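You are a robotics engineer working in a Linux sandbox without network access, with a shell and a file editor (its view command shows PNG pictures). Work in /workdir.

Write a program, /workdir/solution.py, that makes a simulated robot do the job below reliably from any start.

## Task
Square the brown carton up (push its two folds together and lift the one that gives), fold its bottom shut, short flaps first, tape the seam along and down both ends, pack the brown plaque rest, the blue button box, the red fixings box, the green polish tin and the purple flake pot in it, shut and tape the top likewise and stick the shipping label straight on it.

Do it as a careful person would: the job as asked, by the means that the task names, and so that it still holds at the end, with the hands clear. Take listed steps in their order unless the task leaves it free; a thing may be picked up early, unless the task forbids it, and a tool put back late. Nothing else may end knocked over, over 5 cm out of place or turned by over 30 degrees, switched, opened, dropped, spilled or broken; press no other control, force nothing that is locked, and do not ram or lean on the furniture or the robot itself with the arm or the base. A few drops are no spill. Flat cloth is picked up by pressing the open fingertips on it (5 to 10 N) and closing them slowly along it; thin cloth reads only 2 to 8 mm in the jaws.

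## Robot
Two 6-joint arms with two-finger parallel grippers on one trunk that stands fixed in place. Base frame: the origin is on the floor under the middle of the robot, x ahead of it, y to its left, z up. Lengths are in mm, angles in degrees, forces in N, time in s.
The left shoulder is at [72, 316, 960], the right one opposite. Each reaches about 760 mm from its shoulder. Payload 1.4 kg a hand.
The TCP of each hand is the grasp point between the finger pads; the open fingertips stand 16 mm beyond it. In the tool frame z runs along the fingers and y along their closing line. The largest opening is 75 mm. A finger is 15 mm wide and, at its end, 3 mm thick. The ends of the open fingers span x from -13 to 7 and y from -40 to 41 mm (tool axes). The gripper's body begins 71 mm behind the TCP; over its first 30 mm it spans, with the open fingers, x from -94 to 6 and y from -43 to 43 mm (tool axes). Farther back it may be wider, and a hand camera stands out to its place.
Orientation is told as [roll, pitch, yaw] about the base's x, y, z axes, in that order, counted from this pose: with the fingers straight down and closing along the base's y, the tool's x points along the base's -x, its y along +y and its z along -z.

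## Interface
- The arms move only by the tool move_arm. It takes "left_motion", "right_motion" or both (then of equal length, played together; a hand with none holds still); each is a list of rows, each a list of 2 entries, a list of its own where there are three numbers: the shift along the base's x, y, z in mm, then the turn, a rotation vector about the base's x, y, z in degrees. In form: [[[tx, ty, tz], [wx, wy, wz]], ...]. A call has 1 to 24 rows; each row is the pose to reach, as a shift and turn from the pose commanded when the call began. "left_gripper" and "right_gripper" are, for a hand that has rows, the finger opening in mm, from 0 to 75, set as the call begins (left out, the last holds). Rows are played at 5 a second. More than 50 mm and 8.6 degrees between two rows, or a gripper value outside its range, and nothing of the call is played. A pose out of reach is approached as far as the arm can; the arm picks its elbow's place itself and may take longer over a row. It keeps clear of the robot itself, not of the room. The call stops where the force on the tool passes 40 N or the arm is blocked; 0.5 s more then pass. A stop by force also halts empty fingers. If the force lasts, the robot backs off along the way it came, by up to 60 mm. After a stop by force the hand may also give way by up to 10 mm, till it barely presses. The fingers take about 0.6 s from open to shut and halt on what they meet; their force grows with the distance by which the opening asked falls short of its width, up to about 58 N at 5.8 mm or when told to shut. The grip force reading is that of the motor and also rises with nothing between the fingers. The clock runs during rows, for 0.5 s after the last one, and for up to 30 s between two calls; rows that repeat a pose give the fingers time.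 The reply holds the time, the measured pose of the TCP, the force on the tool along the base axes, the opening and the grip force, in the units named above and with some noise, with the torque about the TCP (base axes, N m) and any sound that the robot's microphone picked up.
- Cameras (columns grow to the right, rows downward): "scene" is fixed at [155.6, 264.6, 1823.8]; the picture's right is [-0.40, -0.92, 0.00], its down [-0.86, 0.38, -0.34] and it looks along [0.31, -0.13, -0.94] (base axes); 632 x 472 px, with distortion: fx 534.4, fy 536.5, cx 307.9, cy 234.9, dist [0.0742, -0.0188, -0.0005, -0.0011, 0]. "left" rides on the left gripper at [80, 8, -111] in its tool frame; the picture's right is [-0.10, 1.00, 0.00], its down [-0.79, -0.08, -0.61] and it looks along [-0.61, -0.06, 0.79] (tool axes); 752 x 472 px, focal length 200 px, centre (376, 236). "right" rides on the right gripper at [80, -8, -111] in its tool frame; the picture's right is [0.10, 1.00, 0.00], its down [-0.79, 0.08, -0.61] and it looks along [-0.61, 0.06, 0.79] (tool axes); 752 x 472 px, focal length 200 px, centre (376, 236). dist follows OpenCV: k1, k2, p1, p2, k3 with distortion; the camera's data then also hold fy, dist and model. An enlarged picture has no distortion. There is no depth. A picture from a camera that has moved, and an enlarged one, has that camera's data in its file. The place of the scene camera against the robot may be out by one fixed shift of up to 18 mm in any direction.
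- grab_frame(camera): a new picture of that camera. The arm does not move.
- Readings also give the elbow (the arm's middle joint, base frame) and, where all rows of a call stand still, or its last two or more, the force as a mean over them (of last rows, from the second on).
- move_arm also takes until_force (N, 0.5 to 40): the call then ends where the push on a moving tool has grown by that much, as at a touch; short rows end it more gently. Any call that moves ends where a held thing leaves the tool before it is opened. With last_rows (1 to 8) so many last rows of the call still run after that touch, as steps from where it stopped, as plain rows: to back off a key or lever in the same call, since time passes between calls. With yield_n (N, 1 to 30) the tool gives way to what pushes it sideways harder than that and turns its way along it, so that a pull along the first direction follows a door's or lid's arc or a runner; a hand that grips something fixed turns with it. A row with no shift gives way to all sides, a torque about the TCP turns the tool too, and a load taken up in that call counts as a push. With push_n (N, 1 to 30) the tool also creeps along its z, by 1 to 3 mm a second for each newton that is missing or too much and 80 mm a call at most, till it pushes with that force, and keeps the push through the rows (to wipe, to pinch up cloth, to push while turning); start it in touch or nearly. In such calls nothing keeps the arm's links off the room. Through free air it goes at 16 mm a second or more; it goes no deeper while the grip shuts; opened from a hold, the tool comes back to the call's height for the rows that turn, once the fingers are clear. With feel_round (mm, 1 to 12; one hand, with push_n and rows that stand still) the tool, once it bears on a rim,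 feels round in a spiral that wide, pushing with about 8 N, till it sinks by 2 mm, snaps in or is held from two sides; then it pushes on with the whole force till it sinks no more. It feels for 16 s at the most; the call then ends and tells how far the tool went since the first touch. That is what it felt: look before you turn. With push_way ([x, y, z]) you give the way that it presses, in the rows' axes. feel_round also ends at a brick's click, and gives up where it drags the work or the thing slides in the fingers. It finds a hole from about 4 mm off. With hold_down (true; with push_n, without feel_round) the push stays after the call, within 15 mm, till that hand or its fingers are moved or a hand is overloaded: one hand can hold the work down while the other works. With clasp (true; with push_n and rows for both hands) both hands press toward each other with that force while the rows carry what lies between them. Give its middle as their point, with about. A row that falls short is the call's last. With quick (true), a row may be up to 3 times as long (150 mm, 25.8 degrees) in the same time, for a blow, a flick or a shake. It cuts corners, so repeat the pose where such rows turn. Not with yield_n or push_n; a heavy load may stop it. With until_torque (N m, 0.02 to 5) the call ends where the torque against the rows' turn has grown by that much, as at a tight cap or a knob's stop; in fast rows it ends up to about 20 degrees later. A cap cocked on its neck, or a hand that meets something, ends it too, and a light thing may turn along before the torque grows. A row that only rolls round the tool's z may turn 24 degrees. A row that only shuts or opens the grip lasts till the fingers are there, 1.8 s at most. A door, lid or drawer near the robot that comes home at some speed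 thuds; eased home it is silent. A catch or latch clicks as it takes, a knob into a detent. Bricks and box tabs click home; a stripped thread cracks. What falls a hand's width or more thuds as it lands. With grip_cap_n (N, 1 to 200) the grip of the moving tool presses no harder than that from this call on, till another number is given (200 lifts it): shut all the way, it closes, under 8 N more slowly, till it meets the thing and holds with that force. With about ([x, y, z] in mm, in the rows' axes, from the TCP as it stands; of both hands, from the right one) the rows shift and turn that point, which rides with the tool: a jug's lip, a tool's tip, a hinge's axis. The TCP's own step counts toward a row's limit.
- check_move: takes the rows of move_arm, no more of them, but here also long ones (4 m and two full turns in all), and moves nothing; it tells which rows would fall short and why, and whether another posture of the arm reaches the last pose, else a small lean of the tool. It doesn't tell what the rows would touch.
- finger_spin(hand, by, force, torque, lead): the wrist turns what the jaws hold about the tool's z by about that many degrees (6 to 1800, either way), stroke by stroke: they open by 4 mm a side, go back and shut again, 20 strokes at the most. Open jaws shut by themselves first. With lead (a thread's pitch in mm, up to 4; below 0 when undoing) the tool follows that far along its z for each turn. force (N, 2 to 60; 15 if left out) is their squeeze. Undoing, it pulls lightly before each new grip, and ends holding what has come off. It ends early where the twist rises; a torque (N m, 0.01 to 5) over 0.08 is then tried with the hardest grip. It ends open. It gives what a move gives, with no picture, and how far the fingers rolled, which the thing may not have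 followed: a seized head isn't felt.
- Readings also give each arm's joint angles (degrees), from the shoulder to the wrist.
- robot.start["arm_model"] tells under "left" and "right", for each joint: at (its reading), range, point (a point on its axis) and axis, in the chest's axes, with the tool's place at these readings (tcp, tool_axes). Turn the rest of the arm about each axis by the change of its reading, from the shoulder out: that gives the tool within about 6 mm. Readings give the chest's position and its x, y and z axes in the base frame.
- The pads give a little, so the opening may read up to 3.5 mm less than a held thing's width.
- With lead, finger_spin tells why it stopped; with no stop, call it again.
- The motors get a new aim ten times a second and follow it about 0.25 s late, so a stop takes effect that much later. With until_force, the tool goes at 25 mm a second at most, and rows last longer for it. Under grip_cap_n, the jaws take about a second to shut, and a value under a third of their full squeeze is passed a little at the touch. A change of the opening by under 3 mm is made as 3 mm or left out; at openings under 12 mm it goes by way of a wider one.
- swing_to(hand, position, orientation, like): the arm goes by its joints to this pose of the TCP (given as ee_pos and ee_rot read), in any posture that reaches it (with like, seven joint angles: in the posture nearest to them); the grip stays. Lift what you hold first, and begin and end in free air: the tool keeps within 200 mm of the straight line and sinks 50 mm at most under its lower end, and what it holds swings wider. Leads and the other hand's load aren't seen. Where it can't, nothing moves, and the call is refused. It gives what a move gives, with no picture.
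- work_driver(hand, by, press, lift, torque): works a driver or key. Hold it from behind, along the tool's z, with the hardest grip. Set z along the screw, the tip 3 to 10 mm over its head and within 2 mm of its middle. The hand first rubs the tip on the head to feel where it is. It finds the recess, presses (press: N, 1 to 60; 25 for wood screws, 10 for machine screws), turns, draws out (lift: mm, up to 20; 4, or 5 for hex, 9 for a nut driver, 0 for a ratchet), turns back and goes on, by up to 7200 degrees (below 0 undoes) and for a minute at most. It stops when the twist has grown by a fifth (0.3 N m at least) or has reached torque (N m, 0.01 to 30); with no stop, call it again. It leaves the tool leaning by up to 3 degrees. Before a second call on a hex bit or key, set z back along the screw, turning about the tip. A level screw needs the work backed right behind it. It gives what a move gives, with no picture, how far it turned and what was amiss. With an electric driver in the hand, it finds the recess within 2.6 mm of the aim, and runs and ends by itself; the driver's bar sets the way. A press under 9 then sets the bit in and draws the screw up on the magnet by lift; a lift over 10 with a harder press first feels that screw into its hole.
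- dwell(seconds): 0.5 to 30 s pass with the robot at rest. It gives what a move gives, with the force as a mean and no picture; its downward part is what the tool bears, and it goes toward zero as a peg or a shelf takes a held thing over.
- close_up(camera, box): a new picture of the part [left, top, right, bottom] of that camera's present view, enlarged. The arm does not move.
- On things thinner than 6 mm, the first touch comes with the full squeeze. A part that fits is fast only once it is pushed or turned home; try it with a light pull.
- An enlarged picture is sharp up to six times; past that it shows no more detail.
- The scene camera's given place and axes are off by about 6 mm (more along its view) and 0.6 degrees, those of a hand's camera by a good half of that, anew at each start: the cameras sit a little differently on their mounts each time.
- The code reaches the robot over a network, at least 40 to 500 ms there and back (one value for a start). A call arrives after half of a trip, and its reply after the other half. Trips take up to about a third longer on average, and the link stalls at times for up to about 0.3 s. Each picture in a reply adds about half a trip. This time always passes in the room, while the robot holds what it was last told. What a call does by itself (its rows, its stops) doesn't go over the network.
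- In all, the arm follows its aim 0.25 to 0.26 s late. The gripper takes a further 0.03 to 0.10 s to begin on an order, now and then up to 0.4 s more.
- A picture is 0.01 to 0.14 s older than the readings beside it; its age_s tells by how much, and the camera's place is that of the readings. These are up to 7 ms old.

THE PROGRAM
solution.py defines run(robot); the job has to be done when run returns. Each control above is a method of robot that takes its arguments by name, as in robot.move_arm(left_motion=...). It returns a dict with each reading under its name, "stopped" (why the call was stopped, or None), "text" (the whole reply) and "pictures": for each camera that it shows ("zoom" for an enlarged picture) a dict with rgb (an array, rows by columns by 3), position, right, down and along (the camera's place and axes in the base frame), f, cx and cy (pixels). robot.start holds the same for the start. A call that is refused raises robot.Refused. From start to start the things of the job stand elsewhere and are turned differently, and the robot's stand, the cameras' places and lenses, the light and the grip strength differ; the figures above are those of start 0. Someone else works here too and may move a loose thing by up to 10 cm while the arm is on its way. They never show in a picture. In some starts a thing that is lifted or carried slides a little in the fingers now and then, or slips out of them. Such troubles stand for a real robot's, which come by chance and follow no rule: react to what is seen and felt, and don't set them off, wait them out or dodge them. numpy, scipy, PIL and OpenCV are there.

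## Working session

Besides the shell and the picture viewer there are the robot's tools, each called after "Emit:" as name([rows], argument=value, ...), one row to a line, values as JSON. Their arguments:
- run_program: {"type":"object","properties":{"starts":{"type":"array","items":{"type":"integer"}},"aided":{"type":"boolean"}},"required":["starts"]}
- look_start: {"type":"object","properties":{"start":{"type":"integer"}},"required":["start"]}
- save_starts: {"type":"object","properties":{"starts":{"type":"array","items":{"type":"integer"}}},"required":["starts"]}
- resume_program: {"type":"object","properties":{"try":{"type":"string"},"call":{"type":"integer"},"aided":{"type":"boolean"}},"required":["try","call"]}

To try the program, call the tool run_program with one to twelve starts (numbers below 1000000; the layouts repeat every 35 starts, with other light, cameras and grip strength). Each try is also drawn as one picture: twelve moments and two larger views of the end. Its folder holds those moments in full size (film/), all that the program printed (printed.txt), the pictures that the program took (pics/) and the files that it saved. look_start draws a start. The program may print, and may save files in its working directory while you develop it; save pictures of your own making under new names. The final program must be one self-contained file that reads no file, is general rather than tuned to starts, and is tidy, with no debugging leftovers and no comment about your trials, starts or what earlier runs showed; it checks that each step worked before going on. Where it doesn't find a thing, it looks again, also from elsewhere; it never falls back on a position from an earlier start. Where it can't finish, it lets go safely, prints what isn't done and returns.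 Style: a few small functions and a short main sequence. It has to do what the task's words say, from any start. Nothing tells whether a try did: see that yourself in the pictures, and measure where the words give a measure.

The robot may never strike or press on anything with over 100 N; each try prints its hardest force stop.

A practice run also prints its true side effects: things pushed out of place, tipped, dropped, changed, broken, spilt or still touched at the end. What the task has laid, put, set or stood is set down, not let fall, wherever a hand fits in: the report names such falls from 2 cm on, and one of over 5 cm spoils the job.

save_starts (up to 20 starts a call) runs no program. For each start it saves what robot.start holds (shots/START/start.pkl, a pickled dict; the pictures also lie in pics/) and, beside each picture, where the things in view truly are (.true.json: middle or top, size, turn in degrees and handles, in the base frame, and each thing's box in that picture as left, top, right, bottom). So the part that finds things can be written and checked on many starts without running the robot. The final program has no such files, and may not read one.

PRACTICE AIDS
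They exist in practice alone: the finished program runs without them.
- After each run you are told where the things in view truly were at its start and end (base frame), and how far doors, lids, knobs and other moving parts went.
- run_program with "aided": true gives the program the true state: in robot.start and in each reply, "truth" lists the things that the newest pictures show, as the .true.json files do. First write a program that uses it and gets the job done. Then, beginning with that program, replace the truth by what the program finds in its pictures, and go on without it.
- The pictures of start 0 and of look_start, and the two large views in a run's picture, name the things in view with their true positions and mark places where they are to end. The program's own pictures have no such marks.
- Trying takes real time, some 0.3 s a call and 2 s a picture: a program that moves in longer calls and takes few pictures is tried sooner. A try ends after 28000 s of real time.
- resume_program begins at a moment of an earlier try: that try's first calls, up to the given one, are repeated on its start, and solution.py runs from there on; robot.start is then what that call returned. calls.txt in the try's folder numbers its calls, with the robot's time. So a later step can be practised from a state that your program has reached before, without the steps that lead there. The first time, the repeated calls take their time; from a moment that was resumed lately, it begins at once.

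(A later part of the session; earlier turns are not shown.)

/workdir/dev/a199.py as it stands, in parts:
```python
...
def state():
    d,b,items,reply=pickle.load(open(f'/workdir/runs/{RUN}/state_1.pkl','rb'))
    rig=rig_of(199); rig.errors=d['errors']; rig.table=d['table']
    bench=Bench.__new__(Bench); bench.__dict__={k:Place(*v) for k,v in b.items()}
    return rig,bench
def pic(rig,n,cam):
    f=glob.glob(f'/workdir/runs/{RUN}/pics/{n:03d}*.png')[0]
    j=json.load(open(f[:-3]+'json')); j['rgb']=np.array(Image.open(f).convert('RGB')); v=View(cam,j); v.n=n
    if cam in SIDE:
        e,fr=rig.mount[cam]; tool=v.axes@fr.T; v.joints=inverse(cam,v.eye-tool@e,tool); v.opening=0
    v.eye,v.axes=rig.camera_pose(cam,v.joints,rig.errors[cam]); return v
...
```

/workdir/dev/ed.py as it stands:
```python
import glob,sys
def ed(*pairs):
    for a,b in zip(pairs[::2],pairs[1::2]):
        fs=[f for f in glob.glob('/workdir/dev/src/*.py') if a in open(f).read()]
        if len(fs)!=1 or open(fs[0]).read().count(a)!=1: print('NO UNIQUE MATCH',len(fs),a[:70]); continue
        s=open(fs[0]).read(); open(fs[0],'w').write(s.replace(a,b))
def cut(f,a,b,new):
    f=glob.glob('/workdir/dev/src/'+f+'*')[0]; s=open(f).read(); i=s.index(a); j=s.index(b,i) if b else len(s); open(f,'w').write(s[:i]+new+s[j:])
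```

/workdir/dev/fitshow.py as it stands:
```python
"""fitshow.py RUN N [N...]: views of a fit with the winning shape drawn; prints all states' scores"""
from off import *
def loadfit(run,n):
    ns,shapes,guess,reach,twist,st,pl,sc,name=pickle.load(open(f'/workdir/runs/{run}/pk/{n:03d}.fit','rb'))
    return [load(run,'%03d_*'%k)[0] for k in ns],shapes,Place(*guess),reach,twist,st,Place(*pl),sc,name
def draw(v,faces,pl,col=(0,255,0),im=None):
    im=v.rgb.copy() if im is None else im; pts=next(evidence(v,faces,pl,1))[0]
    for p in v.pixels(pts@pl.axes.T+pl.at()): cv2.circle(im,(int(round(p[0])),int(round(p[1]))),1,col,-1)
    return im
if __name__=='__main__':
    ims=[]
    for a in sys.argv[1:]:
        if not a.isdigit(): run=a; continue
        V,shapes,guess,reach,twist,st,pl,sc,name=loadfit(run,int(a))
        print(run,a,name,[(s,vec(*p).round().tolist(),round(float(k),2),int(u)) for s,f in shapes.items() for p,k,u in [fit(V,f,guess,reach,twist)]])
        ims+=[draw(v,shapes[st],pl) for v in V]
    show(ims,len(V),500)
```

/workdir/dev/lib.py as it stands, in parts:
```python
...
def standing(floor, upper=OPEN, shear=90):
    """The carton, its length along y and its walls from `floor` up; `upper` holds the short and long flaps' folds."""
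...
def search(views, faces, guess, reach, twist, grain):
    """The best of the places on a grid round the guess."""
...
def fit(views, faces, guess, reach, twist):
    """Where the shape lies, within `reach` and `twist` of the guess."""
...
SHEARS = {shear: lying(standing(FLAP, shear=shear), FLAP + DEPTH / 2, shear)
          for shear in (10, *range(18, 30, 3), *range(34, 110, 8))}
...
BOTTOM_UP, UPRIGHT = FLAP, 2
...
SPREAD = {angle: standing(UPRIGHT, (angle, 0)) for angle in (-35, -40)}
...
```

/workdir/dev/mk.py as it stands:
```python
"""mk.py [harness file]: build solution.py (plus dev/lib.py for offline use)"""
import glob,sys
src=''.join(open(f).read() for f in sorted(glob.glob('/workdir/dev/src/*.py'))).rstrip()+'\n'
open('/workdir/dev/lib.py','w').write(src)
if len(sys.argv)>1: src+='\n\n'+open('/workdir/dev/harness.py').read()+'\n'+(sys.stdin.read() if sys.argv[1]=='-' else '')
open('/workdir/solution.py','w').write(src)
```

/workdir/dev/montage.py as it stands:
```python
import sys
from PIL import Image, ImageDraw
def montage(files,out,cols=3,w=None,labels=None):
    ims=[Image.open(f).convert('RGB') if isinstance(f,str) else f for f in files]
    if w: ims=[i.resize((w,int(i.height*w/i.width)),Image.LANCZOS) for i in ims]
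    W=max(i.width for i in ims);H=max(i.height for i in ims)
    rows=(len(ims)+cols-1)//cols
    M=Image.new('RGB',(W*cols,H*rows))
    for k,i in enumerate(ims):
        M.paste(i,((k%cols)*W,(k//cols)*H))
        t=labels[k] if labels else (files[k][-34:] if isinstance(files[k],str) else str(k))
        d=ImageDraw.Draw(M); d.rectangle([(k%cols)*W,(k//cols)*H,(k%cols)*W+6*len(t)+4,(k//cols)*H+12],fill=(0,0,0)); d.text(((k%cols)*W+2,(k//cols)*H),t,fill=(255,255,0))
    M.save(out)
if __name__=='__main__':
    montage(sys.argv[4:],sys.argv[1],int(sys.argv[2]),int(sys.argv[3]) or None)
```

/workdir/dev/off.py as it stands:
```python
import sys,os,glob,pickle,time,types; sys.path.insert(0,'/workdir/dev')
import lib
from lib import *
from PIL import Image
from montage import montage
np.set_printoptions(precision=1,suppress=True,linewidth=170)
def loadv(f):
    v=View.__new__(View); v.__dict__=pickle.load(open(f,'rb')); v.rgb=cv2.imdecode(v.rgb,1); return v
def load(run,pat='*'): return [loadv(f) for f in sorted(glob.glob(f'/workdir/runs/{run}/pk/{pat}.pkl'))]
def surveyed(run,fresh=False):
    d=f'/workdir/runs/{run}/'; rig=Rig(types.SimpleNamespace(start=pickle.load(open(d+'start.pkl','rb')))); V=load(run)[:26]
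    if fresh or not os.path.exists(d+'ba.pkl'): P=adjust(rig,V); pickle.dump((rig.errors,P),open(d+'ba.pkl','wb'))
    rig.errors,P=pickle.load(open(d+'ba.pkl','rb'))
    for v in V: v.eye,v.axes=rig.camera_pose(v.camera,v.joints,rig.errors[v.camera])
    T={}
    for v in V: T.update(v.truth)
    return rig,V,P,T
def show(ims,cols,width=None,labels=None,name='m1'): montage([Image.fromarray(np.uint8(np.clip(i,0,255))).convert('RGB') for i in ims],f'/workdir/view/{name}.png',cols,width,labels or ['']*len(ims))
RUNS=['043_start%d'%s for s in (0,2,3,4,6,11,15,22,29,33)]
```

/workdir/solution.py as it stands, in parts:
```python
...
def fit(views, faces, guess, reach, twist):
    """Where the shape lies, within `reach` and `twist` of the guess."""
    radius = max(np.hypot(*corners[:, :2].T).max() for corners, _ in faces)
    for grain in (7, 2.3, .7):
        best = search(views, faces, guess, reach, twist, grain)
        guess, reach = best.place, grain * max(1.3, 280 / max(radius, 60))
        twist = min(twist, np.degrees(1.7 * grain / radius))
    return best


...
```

View /workdir/view/m1.png

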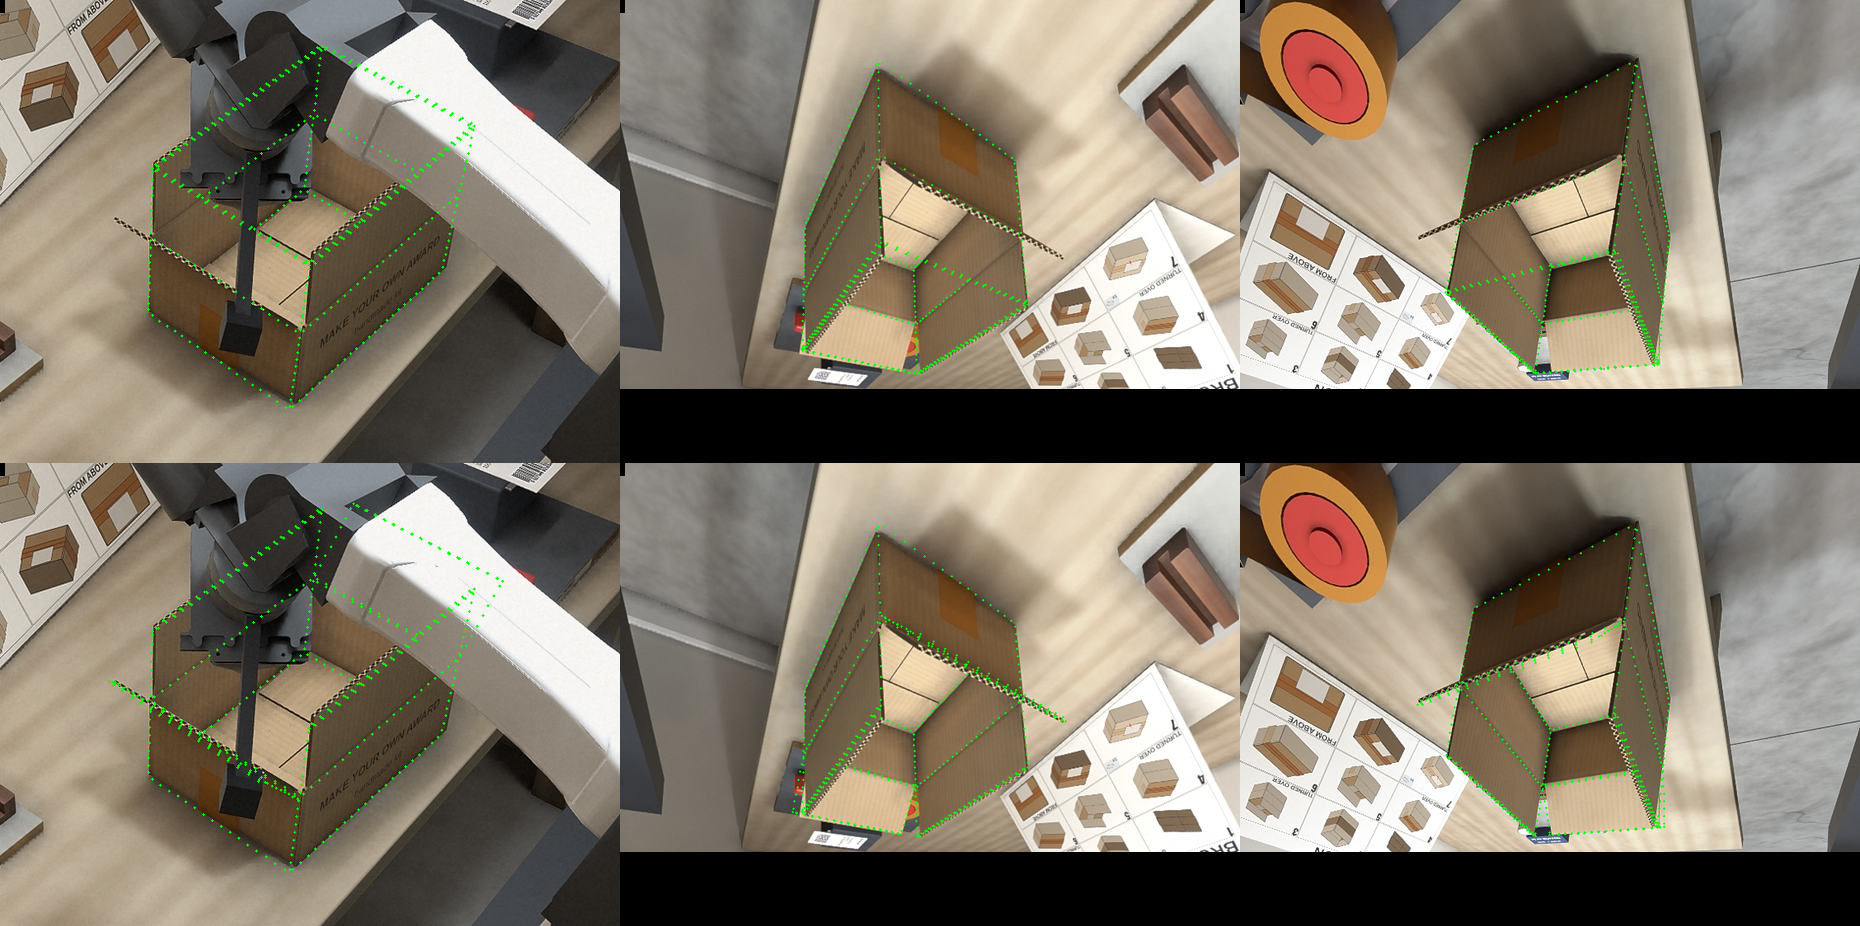

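```bash
cd /workdir/dev; nproc; cat > a199c.py <<'E'
import os; os.environ['OMP_NUM_THREADS']='1'; os.environ['OPENBLAS_NUM_THREADS']='1'
from fitshow import *
from multiprocessing import Pool
cv2.setNumThreads(1)
def job(run):
    F=sorted(glob.glob(f'/workdir/runs/{run}/pk/*.fit')); out=[]
    for i,f in enumerate(F):
        d=pickle.load(open(f,'rb'))
        if set(d[1])>={0,-40} :
            for g in (f,F[i-1]):
                V,shapes,guess,reach,twist,st,pl,sc,name=loadfit(run,int(g[-7:-4]))
                R={a:fit(V,standing(UPRIGHT,(a,0)),pl,10,2) for a in (0,-35,-40,-45)}
                P={a:[search([v],standing(UPRIGHT,(a,0)),R[a].place,4,0,.7).merit for v in V] for a in R}
                H={a:fit(V[1:],standing(UPRIGHT,(a,0)),pl,10,2).merit for a in R}
                m=lambda M:int(max(M[a] for a in M if a)-M[0])
                out.append((m({a:R[a].merit for a in R}),m({a:sum(P[a]) for a in R}),m(H)))
            break
    return run,out
runs=[d.split('/')[-2] for d in sorted(glob.glob('/workdir/runs/09[149]*/pk'))][:24]
with Pool(os.cpu_count()) as p:
    for r in p.imap(job,runs): print(*r,flush=True)
E
time timeout 400 python a199c.py
```

```text
2
091_start80 [(274, 402, 127), (-557, -400, -313)]
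091_start83 [(394, 571, 242), (-559, -354, -347)]
091_start84 [(183, 423, 214), (-399, -192, -262)]
091_start85 [(277, 447, 172), (-551, -385, -312)]
091_start86 [(181, 328, 163), (-444, -267, -320)]
091_start87 [(130, 311, 150), (-523, -307, -378)]
091_start88 [(230, 400, 158), (-451, -253, -323)]
091_start89 [(223, 337, 168), (-453, -285, -249)]
091_start90 [(190, 349, 190), (-522, -293, -332)]
091_start91 [(254, 381, 144), (-555, -417, -360)]
091_start92 [(210, 366, 156), (-449, -247, -363)]
091_start93 [(248, 401, 164), (-553, -415, -349)]
094_start109 [(272, 482, 142), (-376, -206, -322)]
094_start112 [(259, 378, 182), (-596, -440, -367)]
094_start115 [(216, 360, 142), (-507, -342, -359)]
094_start116 [(292, 497, 216), (-542, -370, -381)]
094_start119 [(296, 462, 219), (-375, -171, -232)]
094_start124 [(223, 384, 191), (-401, -240, -261)]
094_start131 [(153, 292, 171), (-492, -318, -356)]
094_start132 [(151, 359, 151), (-487, -311, -365)]
094_start137 [(303, 593, 126), (-589, -394, -366)]
094_start138 [(146, 300, 177), (-487, -302, -375)]
094_start139 [(92, 270, 77), (-450, -306, -319)]
094_start140 [(221, 397, 170), (-481, -330, -363)]
real	0m56.224s
user	1m49.137s
sys	0m0.747s
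```

```bash
cd /workdir/dev; cat > a199d.py <<'E'
import os; os.environ['OMP_NUM_THREADS']='1'; os.environ['OPENBLAS_NUM_THREADS']='1'
from fitshow import *
from multiprocessing import Pool
cv2.setNumThreads(1)
def both(views, faces, guess, reach, twist):
    radius = max(np.hypot(*corners[:, :2].T).max() for corners, _ in faces)
    first=search(views, faces, guess, reach, twist, 7); out=[]
    for k in (max(1.3, 280 / max(radius, 60)), 280/np.clip(radius,60,150)):
        g,r,t=first.place,7*k,min(twist, np.degrees(1.7 * 7 / radius))
        for grain in (2.3,.7):
            best = search(views, faces, g, r, t, grain)
            g,r,t=best.place,grain*k,min(t, np.degrees(1.7 * grain / radius))
        out.append(best)
    return out
def job(a):
    run,shears=a
    out=[]
    for f in sorted(glob.glob(f'/workdir/runs/{run}/pk/*.fit')):
        d=pickle.load(open(f,'rb')); keys=list(d[1])
        if d[8]!='carton' or len(keys)<2: continue
        if keys[0] is False or (2 in keys and shears):
            V,shapes,guess,reach,twist,st,pl,sc,name=loadfit(run,int(f[-7:-4]))
            if 2 in keys: shapes={s:x for s,x in SHEARS.items() if s<=max(max(keys),42)}
            R={s:both(V,x,guess,reach,twist) for s,x in shapes.items()}
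            row=[]
            for i in (0,1):
                o=sorted(R,key=lambda s:-R[s][i].merit)
                far=[s for s in o if isinstance(s,bool) and s!=o[0] or abs(s-o[0])>9][0]
                row.append(f'{o[0]}+{int(R[o[0]][i].merit-R[far][i].merit)}')
            out.append(f'{st}:'+'/'.join(row))
    return run,out
runs=[d.split('/')[-2] for d in sorted(glob.glob('/workdir/runs/09[49]*/pk'))][:20]
with Pool(2) as p:
    for r in p.imap(job,[(r,i>=10) for i,r in enumerate(runs)]): print(*r,flush=True)
E
time timeout 280 python a199d.py
```

```text
094_start109 ['True:True+1514/True+1388', 'True:True+863/True+911', 'True:True+1441/True+1278']
094_start112 ['True:True+1587/True+1448', 'True:True+854/True+931', 'True:True+1436/True+1370']
094_start115 ['True:True+1450/True+1317', 'True:True+944/True+1037', 'True:True+1579/True+1467']
094_start116 ['True:True+1582/True+1442', 'True:True+1024/True+1078', 'True:True+1534/True+1433']
094_start119 ['True:True+1175/True+1051', 'True:True+702/True+792', 'True:True+1009/True+1149']
094_start124 ['True:True+1144/True+1015', 'True:True+532/True+664', 'True:True+1368/True+1249']
094_start131 ['True:True+1268/True+1130', 'True:True+762/True+803', 'True:True+1478/True+1408']
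094_start132 ['True:True+1264/True+1147', 'True:True+476/True+560', 'True:True+1271/True+1126']
094_start137 ['True:True+1586/True+1453', 'True:True+802/True+935', 'True:True+1524/True+1381']
094_start138 ['True:True+1414/True+1263', 'True:True+978/True+1017', 'True:True+1389/True+1242']
094_start139 ['18:21+935/21+956', '90:90+946/90+713', 'True:True+1205/True+1095', 'True:True+757/True+825', 'True:True+1582/True+1468']
094_start140 ['18:18+800/18+769', '90:90+1121/90+877', 'True:True+1461/True+1331', 'True:True+752/True+771', 'True:True+1306/True+1219']
099_start158 ['18:18+903/18+905', '90:90+1121/90+981', 'True:True+1252/True+1081', 'True:True+843/True+905', 'True:True+1206/True+1071']
099_start159 ['18:18+1287/18+1240', '90:90+1161/90+926', 'True:True+1605/True+1463', 'True:True+981/True+1098', 'True:True+1448/True+1347']
099_start160 ['18:18+670/18+747', '90:90+1077/90+856', 'True:True+1550/True+1392', 'True:True+836/True+875', 'True:True+1338/True+1327']
099_start161 ['18:18+972/18+938', '90:90+949/90+902', 'True:True+1311/True+1199', 'True:True+914/True+960', 'True:True+1329/True+1246']
099_start162 ['18:18+978/18+853', '90:90+1035/90+883', 'True:True+1425/True+1294', 'True:True+911/True+958', 'True:True+1535/True+1473']
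099_start163 ['18:18+1128/18+1027', '90:90+1206/90+863', 'True:True+1726/True+1584', 'True:True+834/True+911', 'True:True+1552/True+1396']
099_start164 ['18:21+915/18+971', '90:90+877/90+644', 'True:True+1580/True+1434', 'True:True+696/True+764', 'True:True+1460/True+1355']
099_start165 ['18:18+806/18+706', '90:90+1174/90+1039', 'True:True+1427/True+1282', 'True:True+689/True+745', 'True:True+1150/True+1061']
real	3m55.450s
user	7m33.108s
sys	0m4.856s
```

```bash
cd /workdir/dev; cat src/5_pack.py src/9_main.py
```

```text
# ---------------------------------------------------------------- packing

PAD, GRIP_HEIGHT = 8 * Z, 15
SPREAD = {angle: standing(UPRIGHT, (angle, 0)) for angle in (-35, -40)}
# Each thing's place in the carton, with the tilt and lean at which the hand fits in there.
BERTHS = {"brown plaque rest": (40, 30, 0, 12), "blue button box": (-24, 55, -7, 0),
          "red fixings box": (38, -76, 38, 8), "green polish tin": (-24, -80, 40, 0),
          "purple flake pot": (-24, -24, 12, 0)}


def spread_flaps(rig, bench):
    """Bends the short flaps outward to let a hand in."""
    def flap(hand, angle, up=0):
        point = (0, SIDE[hand] * (LENGTH / 2 - 4 + 55 * sin(angle)), UPRIGHT + DEPTH + 55 * cos(angle) + up)
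        return bench.carton.aim(point, finger(hand, 10))

    for _ in range(3):
        with rig.backing_off():
            rig.both(flap, [(-45, 80), (-45,)], grip=0)
            rig.both(flap, [(0,), (30,), (60,), (90,)], step=20, rest=10)
            rig.both(flap, [(30, 10), (30, 90)])
        if see_carton(rig, bench, {0: standing(UPRIGHT), **SPREAD}) < 0:
            return
    raise Failed("the short flaps do not stay spread")


def from_shoulder(place):
    """The place's distance and direction from the left arm's foot."""
    return np.hypot(place.x - 60, place.y - 300), np.degrees(np.arctan2(place.y - 300, place.x - 60))


def floor_under(bench, item, place):
    return BOARD * bench.order.covers(place, 200 + item.width, 320 + item.width)


def hemmed_in(bench, item, place):
    """Whether another thing is in the way of fingers that close on this one along the place's y."""
    others = np.concatenate([rim(other.shape(), seen) for other, seen in bench.items.items() if other != item])
    x, y, _ = place.local(others).T
    return ((abs(x + 5) < 20) & (abs(y) < item.width / 2 + 18)).any()


def grasp_for(rig, bench, item, place):
    """A grasp within reach and clear of the carton, tilted as nearly as may be as for packing: tilt and aim."""
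    yaws = place.yaw + vec(0, 180) if item.outline is rectangle else from_shoulder(place)[1] + vec(0, -30, 30, -60, -90)
    yaws = [yaw for yaw in yaws if not hemmed_in(bench, item, place._replace(yaw=yaw))] or yaws
    bulges = vec((-95, 45, -60), (-95, -45, -60), (100, 20, -130), (100, -10, -130)) - PAD
    height = floor_under(bench, item, place) + GRIP_HEIGHT
    for tilt in sorted(range(-6, 52, 3), key=lambda tilt: abs(tilt - BERTHS[item.name][2])):
        for lean in (0, 7, -7):
            for yaw in yaws:
                aim = Aim(place.at(z=height + abs(lean) / 3), pointing(yaw, tilt, lean), at=PAD)
                if rig.room("left", aim) > 1 and (aim.point + bulges @ aim.axes.T)[:, 1].min() > bench.carton.y + 185:
                    return tilt, aim


def draw_nearer(rig, item, place):
    """Hooks a fingertip over the far edge of the thing, near one end, and rakes it toward the arm."""
    def hook(back, up, force=ZERO):
        lean = np.interp(distance + beyond - back, (600, 700, 745), (28, 48, 66))
        return hitch.aim((beyond - back, 0, BOARD + item.height + up), pointing(90, 0, -lean), force)

    hitch = min((place.moved(end * .25 * item.length) for end in (1, -1)), key=from_shoulder)
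    distance, direction = from_shoulder(hitch)
    hitch, way = hitch._replace(yaw=direction), np.interp(distance, (520, 700), (60, 130))
    beyond = 11 + next(x for x in range(item.length) if not place.covers(hitch.moved(x), item.length, item.width))
    rig.move([hook(30, 120), hook(0, 20)], grip=0)
    rig.move([hook(0, -4, -Z), hook(10, -4, vec(-2, 0, -2)), hook(way, -6, vec(-2, 0, -2)), hook(way, 10)], step=8)
    rig.move([hook(way, 100)])
    return Place(*(place.at() - way * hitch.axes[:, 0])[:2], place.yaw)


def above_item(place):
    distance, direction = from_shoulder(place)
    return Aim(place.at(z=30), pointing(direction, np.interp(distance, (300, 720), (0, 50))), at=vec(20, 0, 200))


def take_item(rig, bench, item):
    """Grips the thing and gives the hand's tilt."""
    def shape_at(place):
        return item.shape(floor_under(bench, item, place))

    opening, carton = min(item.width + 24, 75), corners_of(SPREAD, bench.carton)
    for attempt in range(8):
        place = bench.items[item] = home_in(rig, "left", opening, item.name, shape_at, above_item, bench.items[item],
                                            twist=item.twist, clutter=carton)
        grasp = grasp_for(rig, bench, item, place)
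        if not grasp:
            bench.items[item] = draw_nearer(rig, item, place)
            continue
        tilt, aim = grasp
        rig.move([aim.shifted(190 * Z), aim.shifted(65 * Z)], rest=1)
        if attempt < 3 and not still_there(rig, "left", shape_at(place), place):
            rig.move([aim.shifted(190 * Z)])
            continue
        rig.move([aim], step=9, rest=1)
        if rig.take("left", Load(aim, item.width), 15):
            return tilt
        rig.grip("left", 75)
        rig.move(rig.shifted("left", 190 * Z))
    raise Failed(f"the {item.name} cannot be gripped")


def put_item(rig, carton, item, taken_at):
    """Lowers the thing to its berth. Taken at another tilt, it lands on one end and swivels flat in the fingers."""
    def inside(up, slant=0, share=1):
        shift = item.length / 2 * vec(0, np.sign(slant) * (cos(slant) - 1), sin(abs(slant)))
        return carton.aim(vec(share * x, y, 2 * CARD + GRIP_HEIGHT + up) + shift, pointing(-90, tilt, lean), at=PAD)

    x, y, tilt, lean = BERTHS[item.name]
    rig.move(rig.shifted("left", 30 * Z, 210 * Z))
    rig.swing(left=inside(215, taken_at - tilt, .5))
    rig.move([inside(110, 0, .5), inside(25, taken_at - tilt)], step=30)
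    rig.move([inside(0, share * (taken_at - tilt)) for share in (1, .5, 0)], step=8, rest=1)
    rig.grip("left", item.width + 9)
    rig.move([inside(45), inside(110, 0, .5), inside(225, 0, .5)], step=30)


def shows_inside(rig, bench, item):
    """Whether the thing is seen in the carton, below where the hand let it go."""
    shapes, tilt = ways_to_lie(item, 2 * CARD), BERTHS[item.name][2]
    with suppress(Failed):
        rig.move(rig.shifted("left", 150 * sin(tilt) * Y), rest=1)
        bench.items[item] = locate(rig, item.name, shapes, bench.items[item], ["left"], 60, 90)[1]
        return bench.carton.covers(bench.items[item], WIDTH, LENGTH)
    return False


def find_dropped(rig, bench, item):
    """Looks from higher up for a thing that has not got into the carton, and gives it as it now lies."""
    shapes, place = ways_to_lie(item, BOARD / 2), bench.items.pop(item)
    with suppress(Failed):
        rig.move([above_item(place)._replace(at=vec(-40, 0, 350))], grip=0, rest=2)
        item, place = locate(rig, item.name, shapes, place, ["left"], 200, 90, corners_of(SPREAD, bench.carton))
    bench.items[item] = place
    return item


def pack_item(rig, bench, item):
    tilt = 0
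    for _ in range(5):
        with rig.backing_off():
            if not rig.holds("left"):
                tilt = take_item(rig, bench, item)
            try:
                put_item(rig, bench.carton, item, tilt)
            finally:
                bench.items[item] = Place(*rig.where("left")[:2], bench.items[item].yaw)
        packed = not rig.holds("left") and shows_inside(rig, bench, item)
        see_carton(rig, bench, SPREAD)
        if packed:
            return
        if not rig.holds("left"):
            item = find_dropped(rig, bench, item)
    raise Failed(f"the {item.name} cannot be packed")


def pack(rig, bench):
    bring(rig, bench, UPRIGHT, standing(UPRIGHT), bench.packing)
    spread_flaps(rig, bench)
    for item in sorted(ITEMS, key=lambda item: from_shoulder(bench.items[item])):
        pack_item(rig, bench, item)


# ---------------------------------------------------------------- the label

TOP = UPRIGHT + DEPTH + 4


def take_label(rig, bench):
    """Pinches the label's free end, rising as that tilts in the fingers, and peels it off the feeder."""
    def at_end(place, x=-70, z=110):
        return place.aim((x, 0, LABEL_HEIGHT + z), pointing(-90, 0, 57))

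    shape, place = label_shape(LABEL_HEIGHT), bench.label
    rig.swing(right=at_end(place))
    for height in (4, 0, 8):
        place = home_in(rig, "right", 36, "label", lambda _: shape, at_end, place)
        with rig.backing_off():
            rig.move(right=[at_end(place, -90, 50), at_end(place, -78, height)], rest=1)
            rig.move(right=[at_end(place, -42, height)], step=10, rest=1)
            rig.move(right=[at_end(place, -40, height + 5)], grip=12, rest=2)
            rig.move(right=[at_end(place, -39, 11)], grip=0, rest=4)
            rig.move(right=[at_end(place, x, z) for x, z in ((-38, 35), (-30, 60), (-40, 100))], step=6)
        rig.move(right=[at_end(place, -60, 140)], step=10, grip=0, rest=1)
        if glimpse(rig, {"on the feeder": shape}, place, ["right"], 115, 15)[1].score < UNMISTAKABLE:
            return
    raise Failed("the label cannot be taken off its feeder")


def stick_label(rig, goal):
    """Lays the hanging label down from its far end, holds it while the fingers leave, and dabs it on."""
    def hang(x, z):
        return goal.aim((x, 0, TOP + z), pointing(-90, 0, 65))

    def dab(x, z=2, force=6, y=0):
        return goal.aim((x, y, TOP + z), finger("left", 50), -force * Z)

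    rig.move([dab(40, 60, 0, 110)], rig.shifted("right", 30 * Z) + [hang(-35, 150), hang(-35, 90)], rest=1)
    rig.move(right=[hang(-33, 65), hang(-33, 45), hang(-37, 25), hang(-41, 10)], step=6)
    rig.move([dab(20, 30, 0), dab(20)], step=15, rest=2)
    rig.move(right=[hang(-41, 14)], grip=12, rest=3)
    rig.move(right=[hang(-75, 20)], step=6)
    rig.move(right=[hang(-120, 60)])
    for last, x in ((20, -5), (-5, -28), (-28, -48), (-48, 45)):
        rig.move([dab(last, 22, 0), dab(x, 22, 0), dab(x)], step=15, rest=1)
    rig.move([dab(45, 25, 0), dab(40, 60, 0, 110)])


def label(rig, bench):
    take_label(rig, bench)
    bench.carton = locate(rig, "carton", {"taped": taped(UPRIGHT)}, bench.carton, ["scene", "left"])[1]
    goal = bench.carton.moved(38, 0, 90)
    with rig.backing_off():
        stick_label(rig, goal)
    stand_back(rig, bench.spot.y)
    if not locate(rig, "label", {"stuck on": label_shape(TOP)}, goal, reach=30)[1].near(goal, 25, 8):
        raise Failed("the label does not lie straight on the carton")


# ---------------------------------------------------------------- the job

STEPS = [("square the carton up", square_up),
         ("stand it bottom up", stand_bottom_up),
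         ("shut and tape its bottom", shut_bottom),
         ("stand it upright", stand_upright),
         ("pack it", pack),
         ("shut and tape its top", shut_top),
         ("label it", label)]


def let_go(rig):
    """Leaves the work: what is held is set down, and the hands go clear."""
    with suppress(Failed):
        rig.draw_back()
    for hand in SIDE:
        with suppress(Failed):
            rig.put_back(hand)
    with suppress(Failed):
        stand_back(rig)


def run(robot):
    rig, to_do = Rig(robot), list(STEPS)
    try:
        bench = take_stock(rig)
        while to_do:
            to_do[0][1](rig, bench)
            del to_do[0]
        print("The carton is packed, taped and labelled.")
    except Failed as failure:
        print(f"Giving up: {failure}. Not done: {', '.join(name for name, _ in to_do)}.")
        let_go(rig)
```

```bash
cd /workdir/dev; python - <<'E'
from ed import *
ed("grain * max(1.3, 280 / max(radius, 60))","grain * 280 / np.clip(radius, 60, 150)")
ed("for angle in (-35, -40)}","for angle in (-35, -40, -45)}")
E
python mk.py; diff ../solution.py solution_105.py; ls ../runs/105_start200 ../runs/105_start200/film; grep -n -i "stop" ../runs/105_start200/calls.txt | head; python - <<'E'
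import glob
from PIL import Image
from montage import montage
R=sorted(glob.glob('/workdir/runs/105_start*'))
montage([Image.open(sorted(glob.glob(r+'/pics/*.png'))[-1]).convert('RGB') for r in R],'/workdir/view/m1.png',4,450,[r[-3:] for r in R])
for r in R: print(r[-3:],open(r+'/calls.txt').read().split('\n')[-2])
E
```

```text
802c802
<         guess, reach = best.place, grain * 280 / np.clip(radius, 60, 150)
---
>         guess, reach = best.place, grain * max(1.3, 280 / max(radius, 60))
1354c1354
< SPREAD = {angle: standing(UPRIGHT, (angle, 0)) for angle in (-35, -40, -45)}
---
> SPREAD = {angle: standing(UPRIGHT, (angle, 0)) for angle in (-35, -40)}
../runs/105_start200:
calls.txt
film
film.png
pics
printed.txt
solution.py

../runs/105_start200/film:
00_0s.png
01_26s.png
02_71s.png
03_113s.png
04_162s.png
05_220s.png
06_276s.png
07_357s.png
08_442s.png
09_619s.png
10_786s.png
11_968s.png
188 392 928.6 s close_up
189 411 965.5 s close_up
191 384 892.0 s close_up
192 383 879.9 s close_up
193 383 819.9 s close_up
195 384 830.5 s close_up
196 390 926.7 s close_up
197 383 816.8 s close_up
198 384 844.7 s close_up
199 225 499.0 s move_arm
200 461 968.2 s close_up
201 392 927.4 s close_up
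```

View /workdir/view/m1.png

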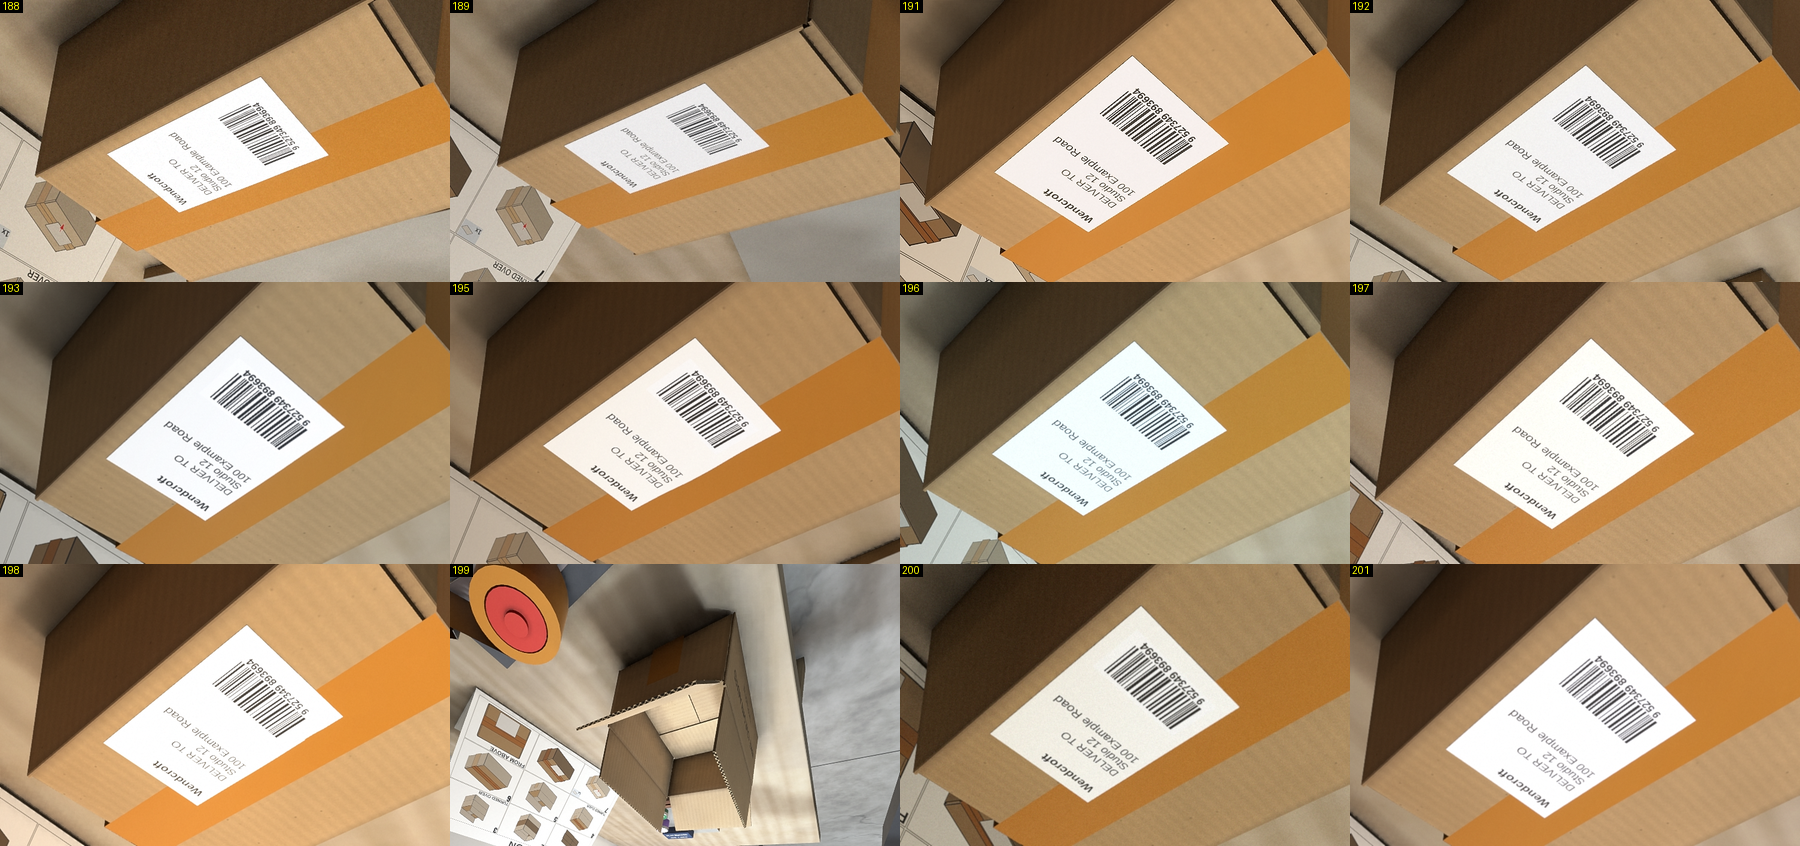

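```bash
cd /workdir/dev; python - <<'E'
import difflib
def seq(s): return [l.split()[-1] for l in open(f'/workdir/runs/105_start{s}/calls.txt') if l.strip()]
C={'move_arm':'m','close_up':'c','grab_frame':'g','swing_to':'s','dwell':'d','check_move':'k'}
for s in (191,200,189,188,196,201): print(s,''.join(C.get(x,'?') for x in seq(s)))
E
python - <<'E'
import sys; sys.path.insert(0,'/workdir/dev')
from a199 import *
rig,bench=state()
for n in (231,238,246,253):
    V=[pic(rig,n+i,c) for i,c in enumerate(('scene','left','right'))]
    print(n,{a:int(fit(V,f,bench.packing,115,15).merit) for a,f in {0:standing(UPRIGHT),**SPREAD}.items()})
E
ls ../runs/105_start200/pics | grep png | cut -c1-3 | tr '\n' ' '
```

```text
191 mssggmggmggmggmggmggmmggmggmggmggmgggcccmcccmmmmmcccmmmmmmmcccmmmmmdmmcccmmmmmmmmmcccmmdmmcccmmmmcccmmmmcccmmmmmdmmccmcmcmmgmgmgmmmmmmmmmmmmmmmmmmccccmmmmcccmmmmcccmmmmmmmmmcccmmmmmmmmmcccmmmmcccmmmmcccmcmcmmmmmmmmmcmcccmcmcmmmmmmmmmcmcccmcmcmmmmmmmmmcmcccmcmcmmmmmmmmmcmcccmcmcmmmmmmmmmcmcccmmdmmcccmmmmcccmmmmcccmmmmmdmmccmcmcmmgmgmgmmmmmmmmmmmmmmmmmmccccmmcmmmmmmcccmmmmmmmmmmmmccc
200 mssggmggmggmggmggmggmmggmggmggmggmgggcccmcccmmmmmcccmmmmmmmcccmmmmmdmmcccmmmmmmmmmcccmmdmmcccmmmmcccmmmmcccmmmmdmmccmcmcmmgmgmmmmmsmmmmmsscmcmcmmmmmmmmmcccmmmmcccmmmmdmmccmcmcmmgmgmgmmmmmmmmmmmmmmmmmmccccmmmmcccmmmmcccmmmmmmmmmcccmmmmmmmmmcccmmmmcccmmmmcccmcmcmmmmmmmmmcmcccmcmcmmmmmmcmcmcmsscccmcmcmcmmmmmmmmmcmcccmcmcmmmmmmmmmcmcccmcmcmmmmmmmmmcmcccmcmcmmmmmmmmmcmcccmmdmmcccmmmmcccmmmmcccmmmmmdmmccmcmcmmgmgmgmmmmmmmmmmmmmmmmmmccccmmcmmmmmmcccmmmmmmmmmmmmccc
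189 mssggmggmggmggmggmggmmggmggmggmggmgggcccmcccmmmmmcccmmmmmcccmmmmmmmcccmmmmmdmmcccmmmmmmmmmcccmmdmmcccmmmmcccmmmmcccmmmmdmmccmcmcmmgmgmgmmmmmmmmmmmmmmmmmmccccmmmmcccmmmmcccmmmmmmmmmcccmmmmmmmmmcccmmmmcccmmmmcccmcmcmmmmmmmmmcmcccmcmcmmmmmmcmsscccmcmcmcmmmmmmmmmcmcccmcmcmmmmmmmmmcmcccmcmcmmmmmmmmmcmcccmcmcmmmmmmmmmcmcccmmdmmcccmmmmcccmmmmcccmmmmmdmmccmcmcmmgmgmgmmmmmmmmmmmmmmmmmmccccmmcmmmmmmcccmmmmmmmmmmmmmccc
188 mssggmggmggmggmggmggmmggmggmggmggmgggcccmcccmmmmmcccmmmmmmmcccmmmmmdmmcccmmmmmmmmmcccmmdmmcccmmmmcccmmmmcccmmmmmdmmccmcmcmmgmgmgmmmmmmmmmmmmmmmmmmccccmmmmcccmmmmcccmmmmmmmmmcccmmmmmmmmmcccmmmmcccmmmmcccmcmcmcmmmmmmmmmcmcccmcmcmmmmmmmmmcmcccmcmcmmmmmmmmmcmcccmcmcmmmmmmmmmcmcccmcmmmmcmcmmmmmmmmmcmcccmmdmmcccmmmmcccmmmmcccmmmmmdmmccmcmcmmgmgmgmmmmmmmmmmmmmmmmmmccccmmcmmmmmmcccmmmmmmmmmmmmmccc
196 mssggmggmggmggmggmggmmggmggmggmggmgggcccmcccmmmmmcccmmmmmmmcccmmmmmdmmcccmmmmmmmmmcccmmdmmcccmmmmcccmmmmcccmmmmdmmccmcmcmmgmgmgmmmmmmmmmmmmmmmmmmccccmmmmcccmmmmcccmmmmmmmmmcccmmmmmmmmmcccmmmmcccmmmmcccmcmcmmmmmmmmmcmcccmcmcmmmmmmmmmcmcccmcmcmmmmmmmmmcmcccmcmcmmmmmmmmmcmcccmcmmmmcmcmcmmmmmmmmmcmcccmmdmmcccmmmmcccmmmmcccmmmmmdmmccmcmcmmgmgmgmmmmmmmmmmmmmmmmmmccccmmcmmmmmmcccmmmmmmmmmmmmccc
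201 mssggmggmggmggmggmggmmggmggmggmggmgggcccmcccmmmmmcccmmmmmmmcccmmmmmdmmcccmmmmmmmmmcccmmdmmcccmmmmcccmmmmcccmmmmdmmccmcmcmmgmgmgmmmmmmmmmmmmmmmmmmccccmmmmcccmmmmcccmmmmmmmmmcccmmmmmmmmmcccmmmmcccmmmmcccmcmcmmmmmmmmmcmcccmcmcmmmmmmmmmcmcccmcmcmmmmmmmmmcmcccmcmcmcmmmmmmmmmcmcccmcmmmmcmcmcmmmmmmmmmcmcccmmdmmcccmmmmcccmmmmcccmmmmmdmmccmcmcmmgmgmgmmmmmmmmmmmmmmmmmmccccmmcmmmmmmcccmmmmmmmmmmmmccc
231 {0: 1566, -35: 1075, -40: 1182, -45: 1165}
238 {0: 1374, -35: 1520, -40: 1621, -45: 1529}
246 {0: 1340, -35: 1352, -40: 1386, -45: 1544}
253 {0: 1354, -35: 1284, -40: 1361, -45: 1560}
000 000 000 005 006 008 009 012 013 015 016 019 020 022 023 027 028 030 031 034 035 037 038 041 042 043 044 045 046 049 050 051 059 060 061 072 073 074 086 087 088 101 102 103 111 112 113 119 120 121 127 128 129 139 140 142 144 148 150 165 168 170 181 182 183 188 189 190 200 201 203 205 208 210 212 234 235 236 237 242 243 244 250 251 252 263 264 265 275 276 277 283 284 285 290 291 292 294 297 307 309 310 311 314 316 323 325 327 331 332 333 336 338 340 350 352 353 354 357 359 369 371 372 373 375 378 388 390 391 392 394 396 407 409 410 411 418 419 420 425 426 427 432 433 434 444 445 447 449 452 454 456 476 477 478 479 483 490 491 492 505 506 507 
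```

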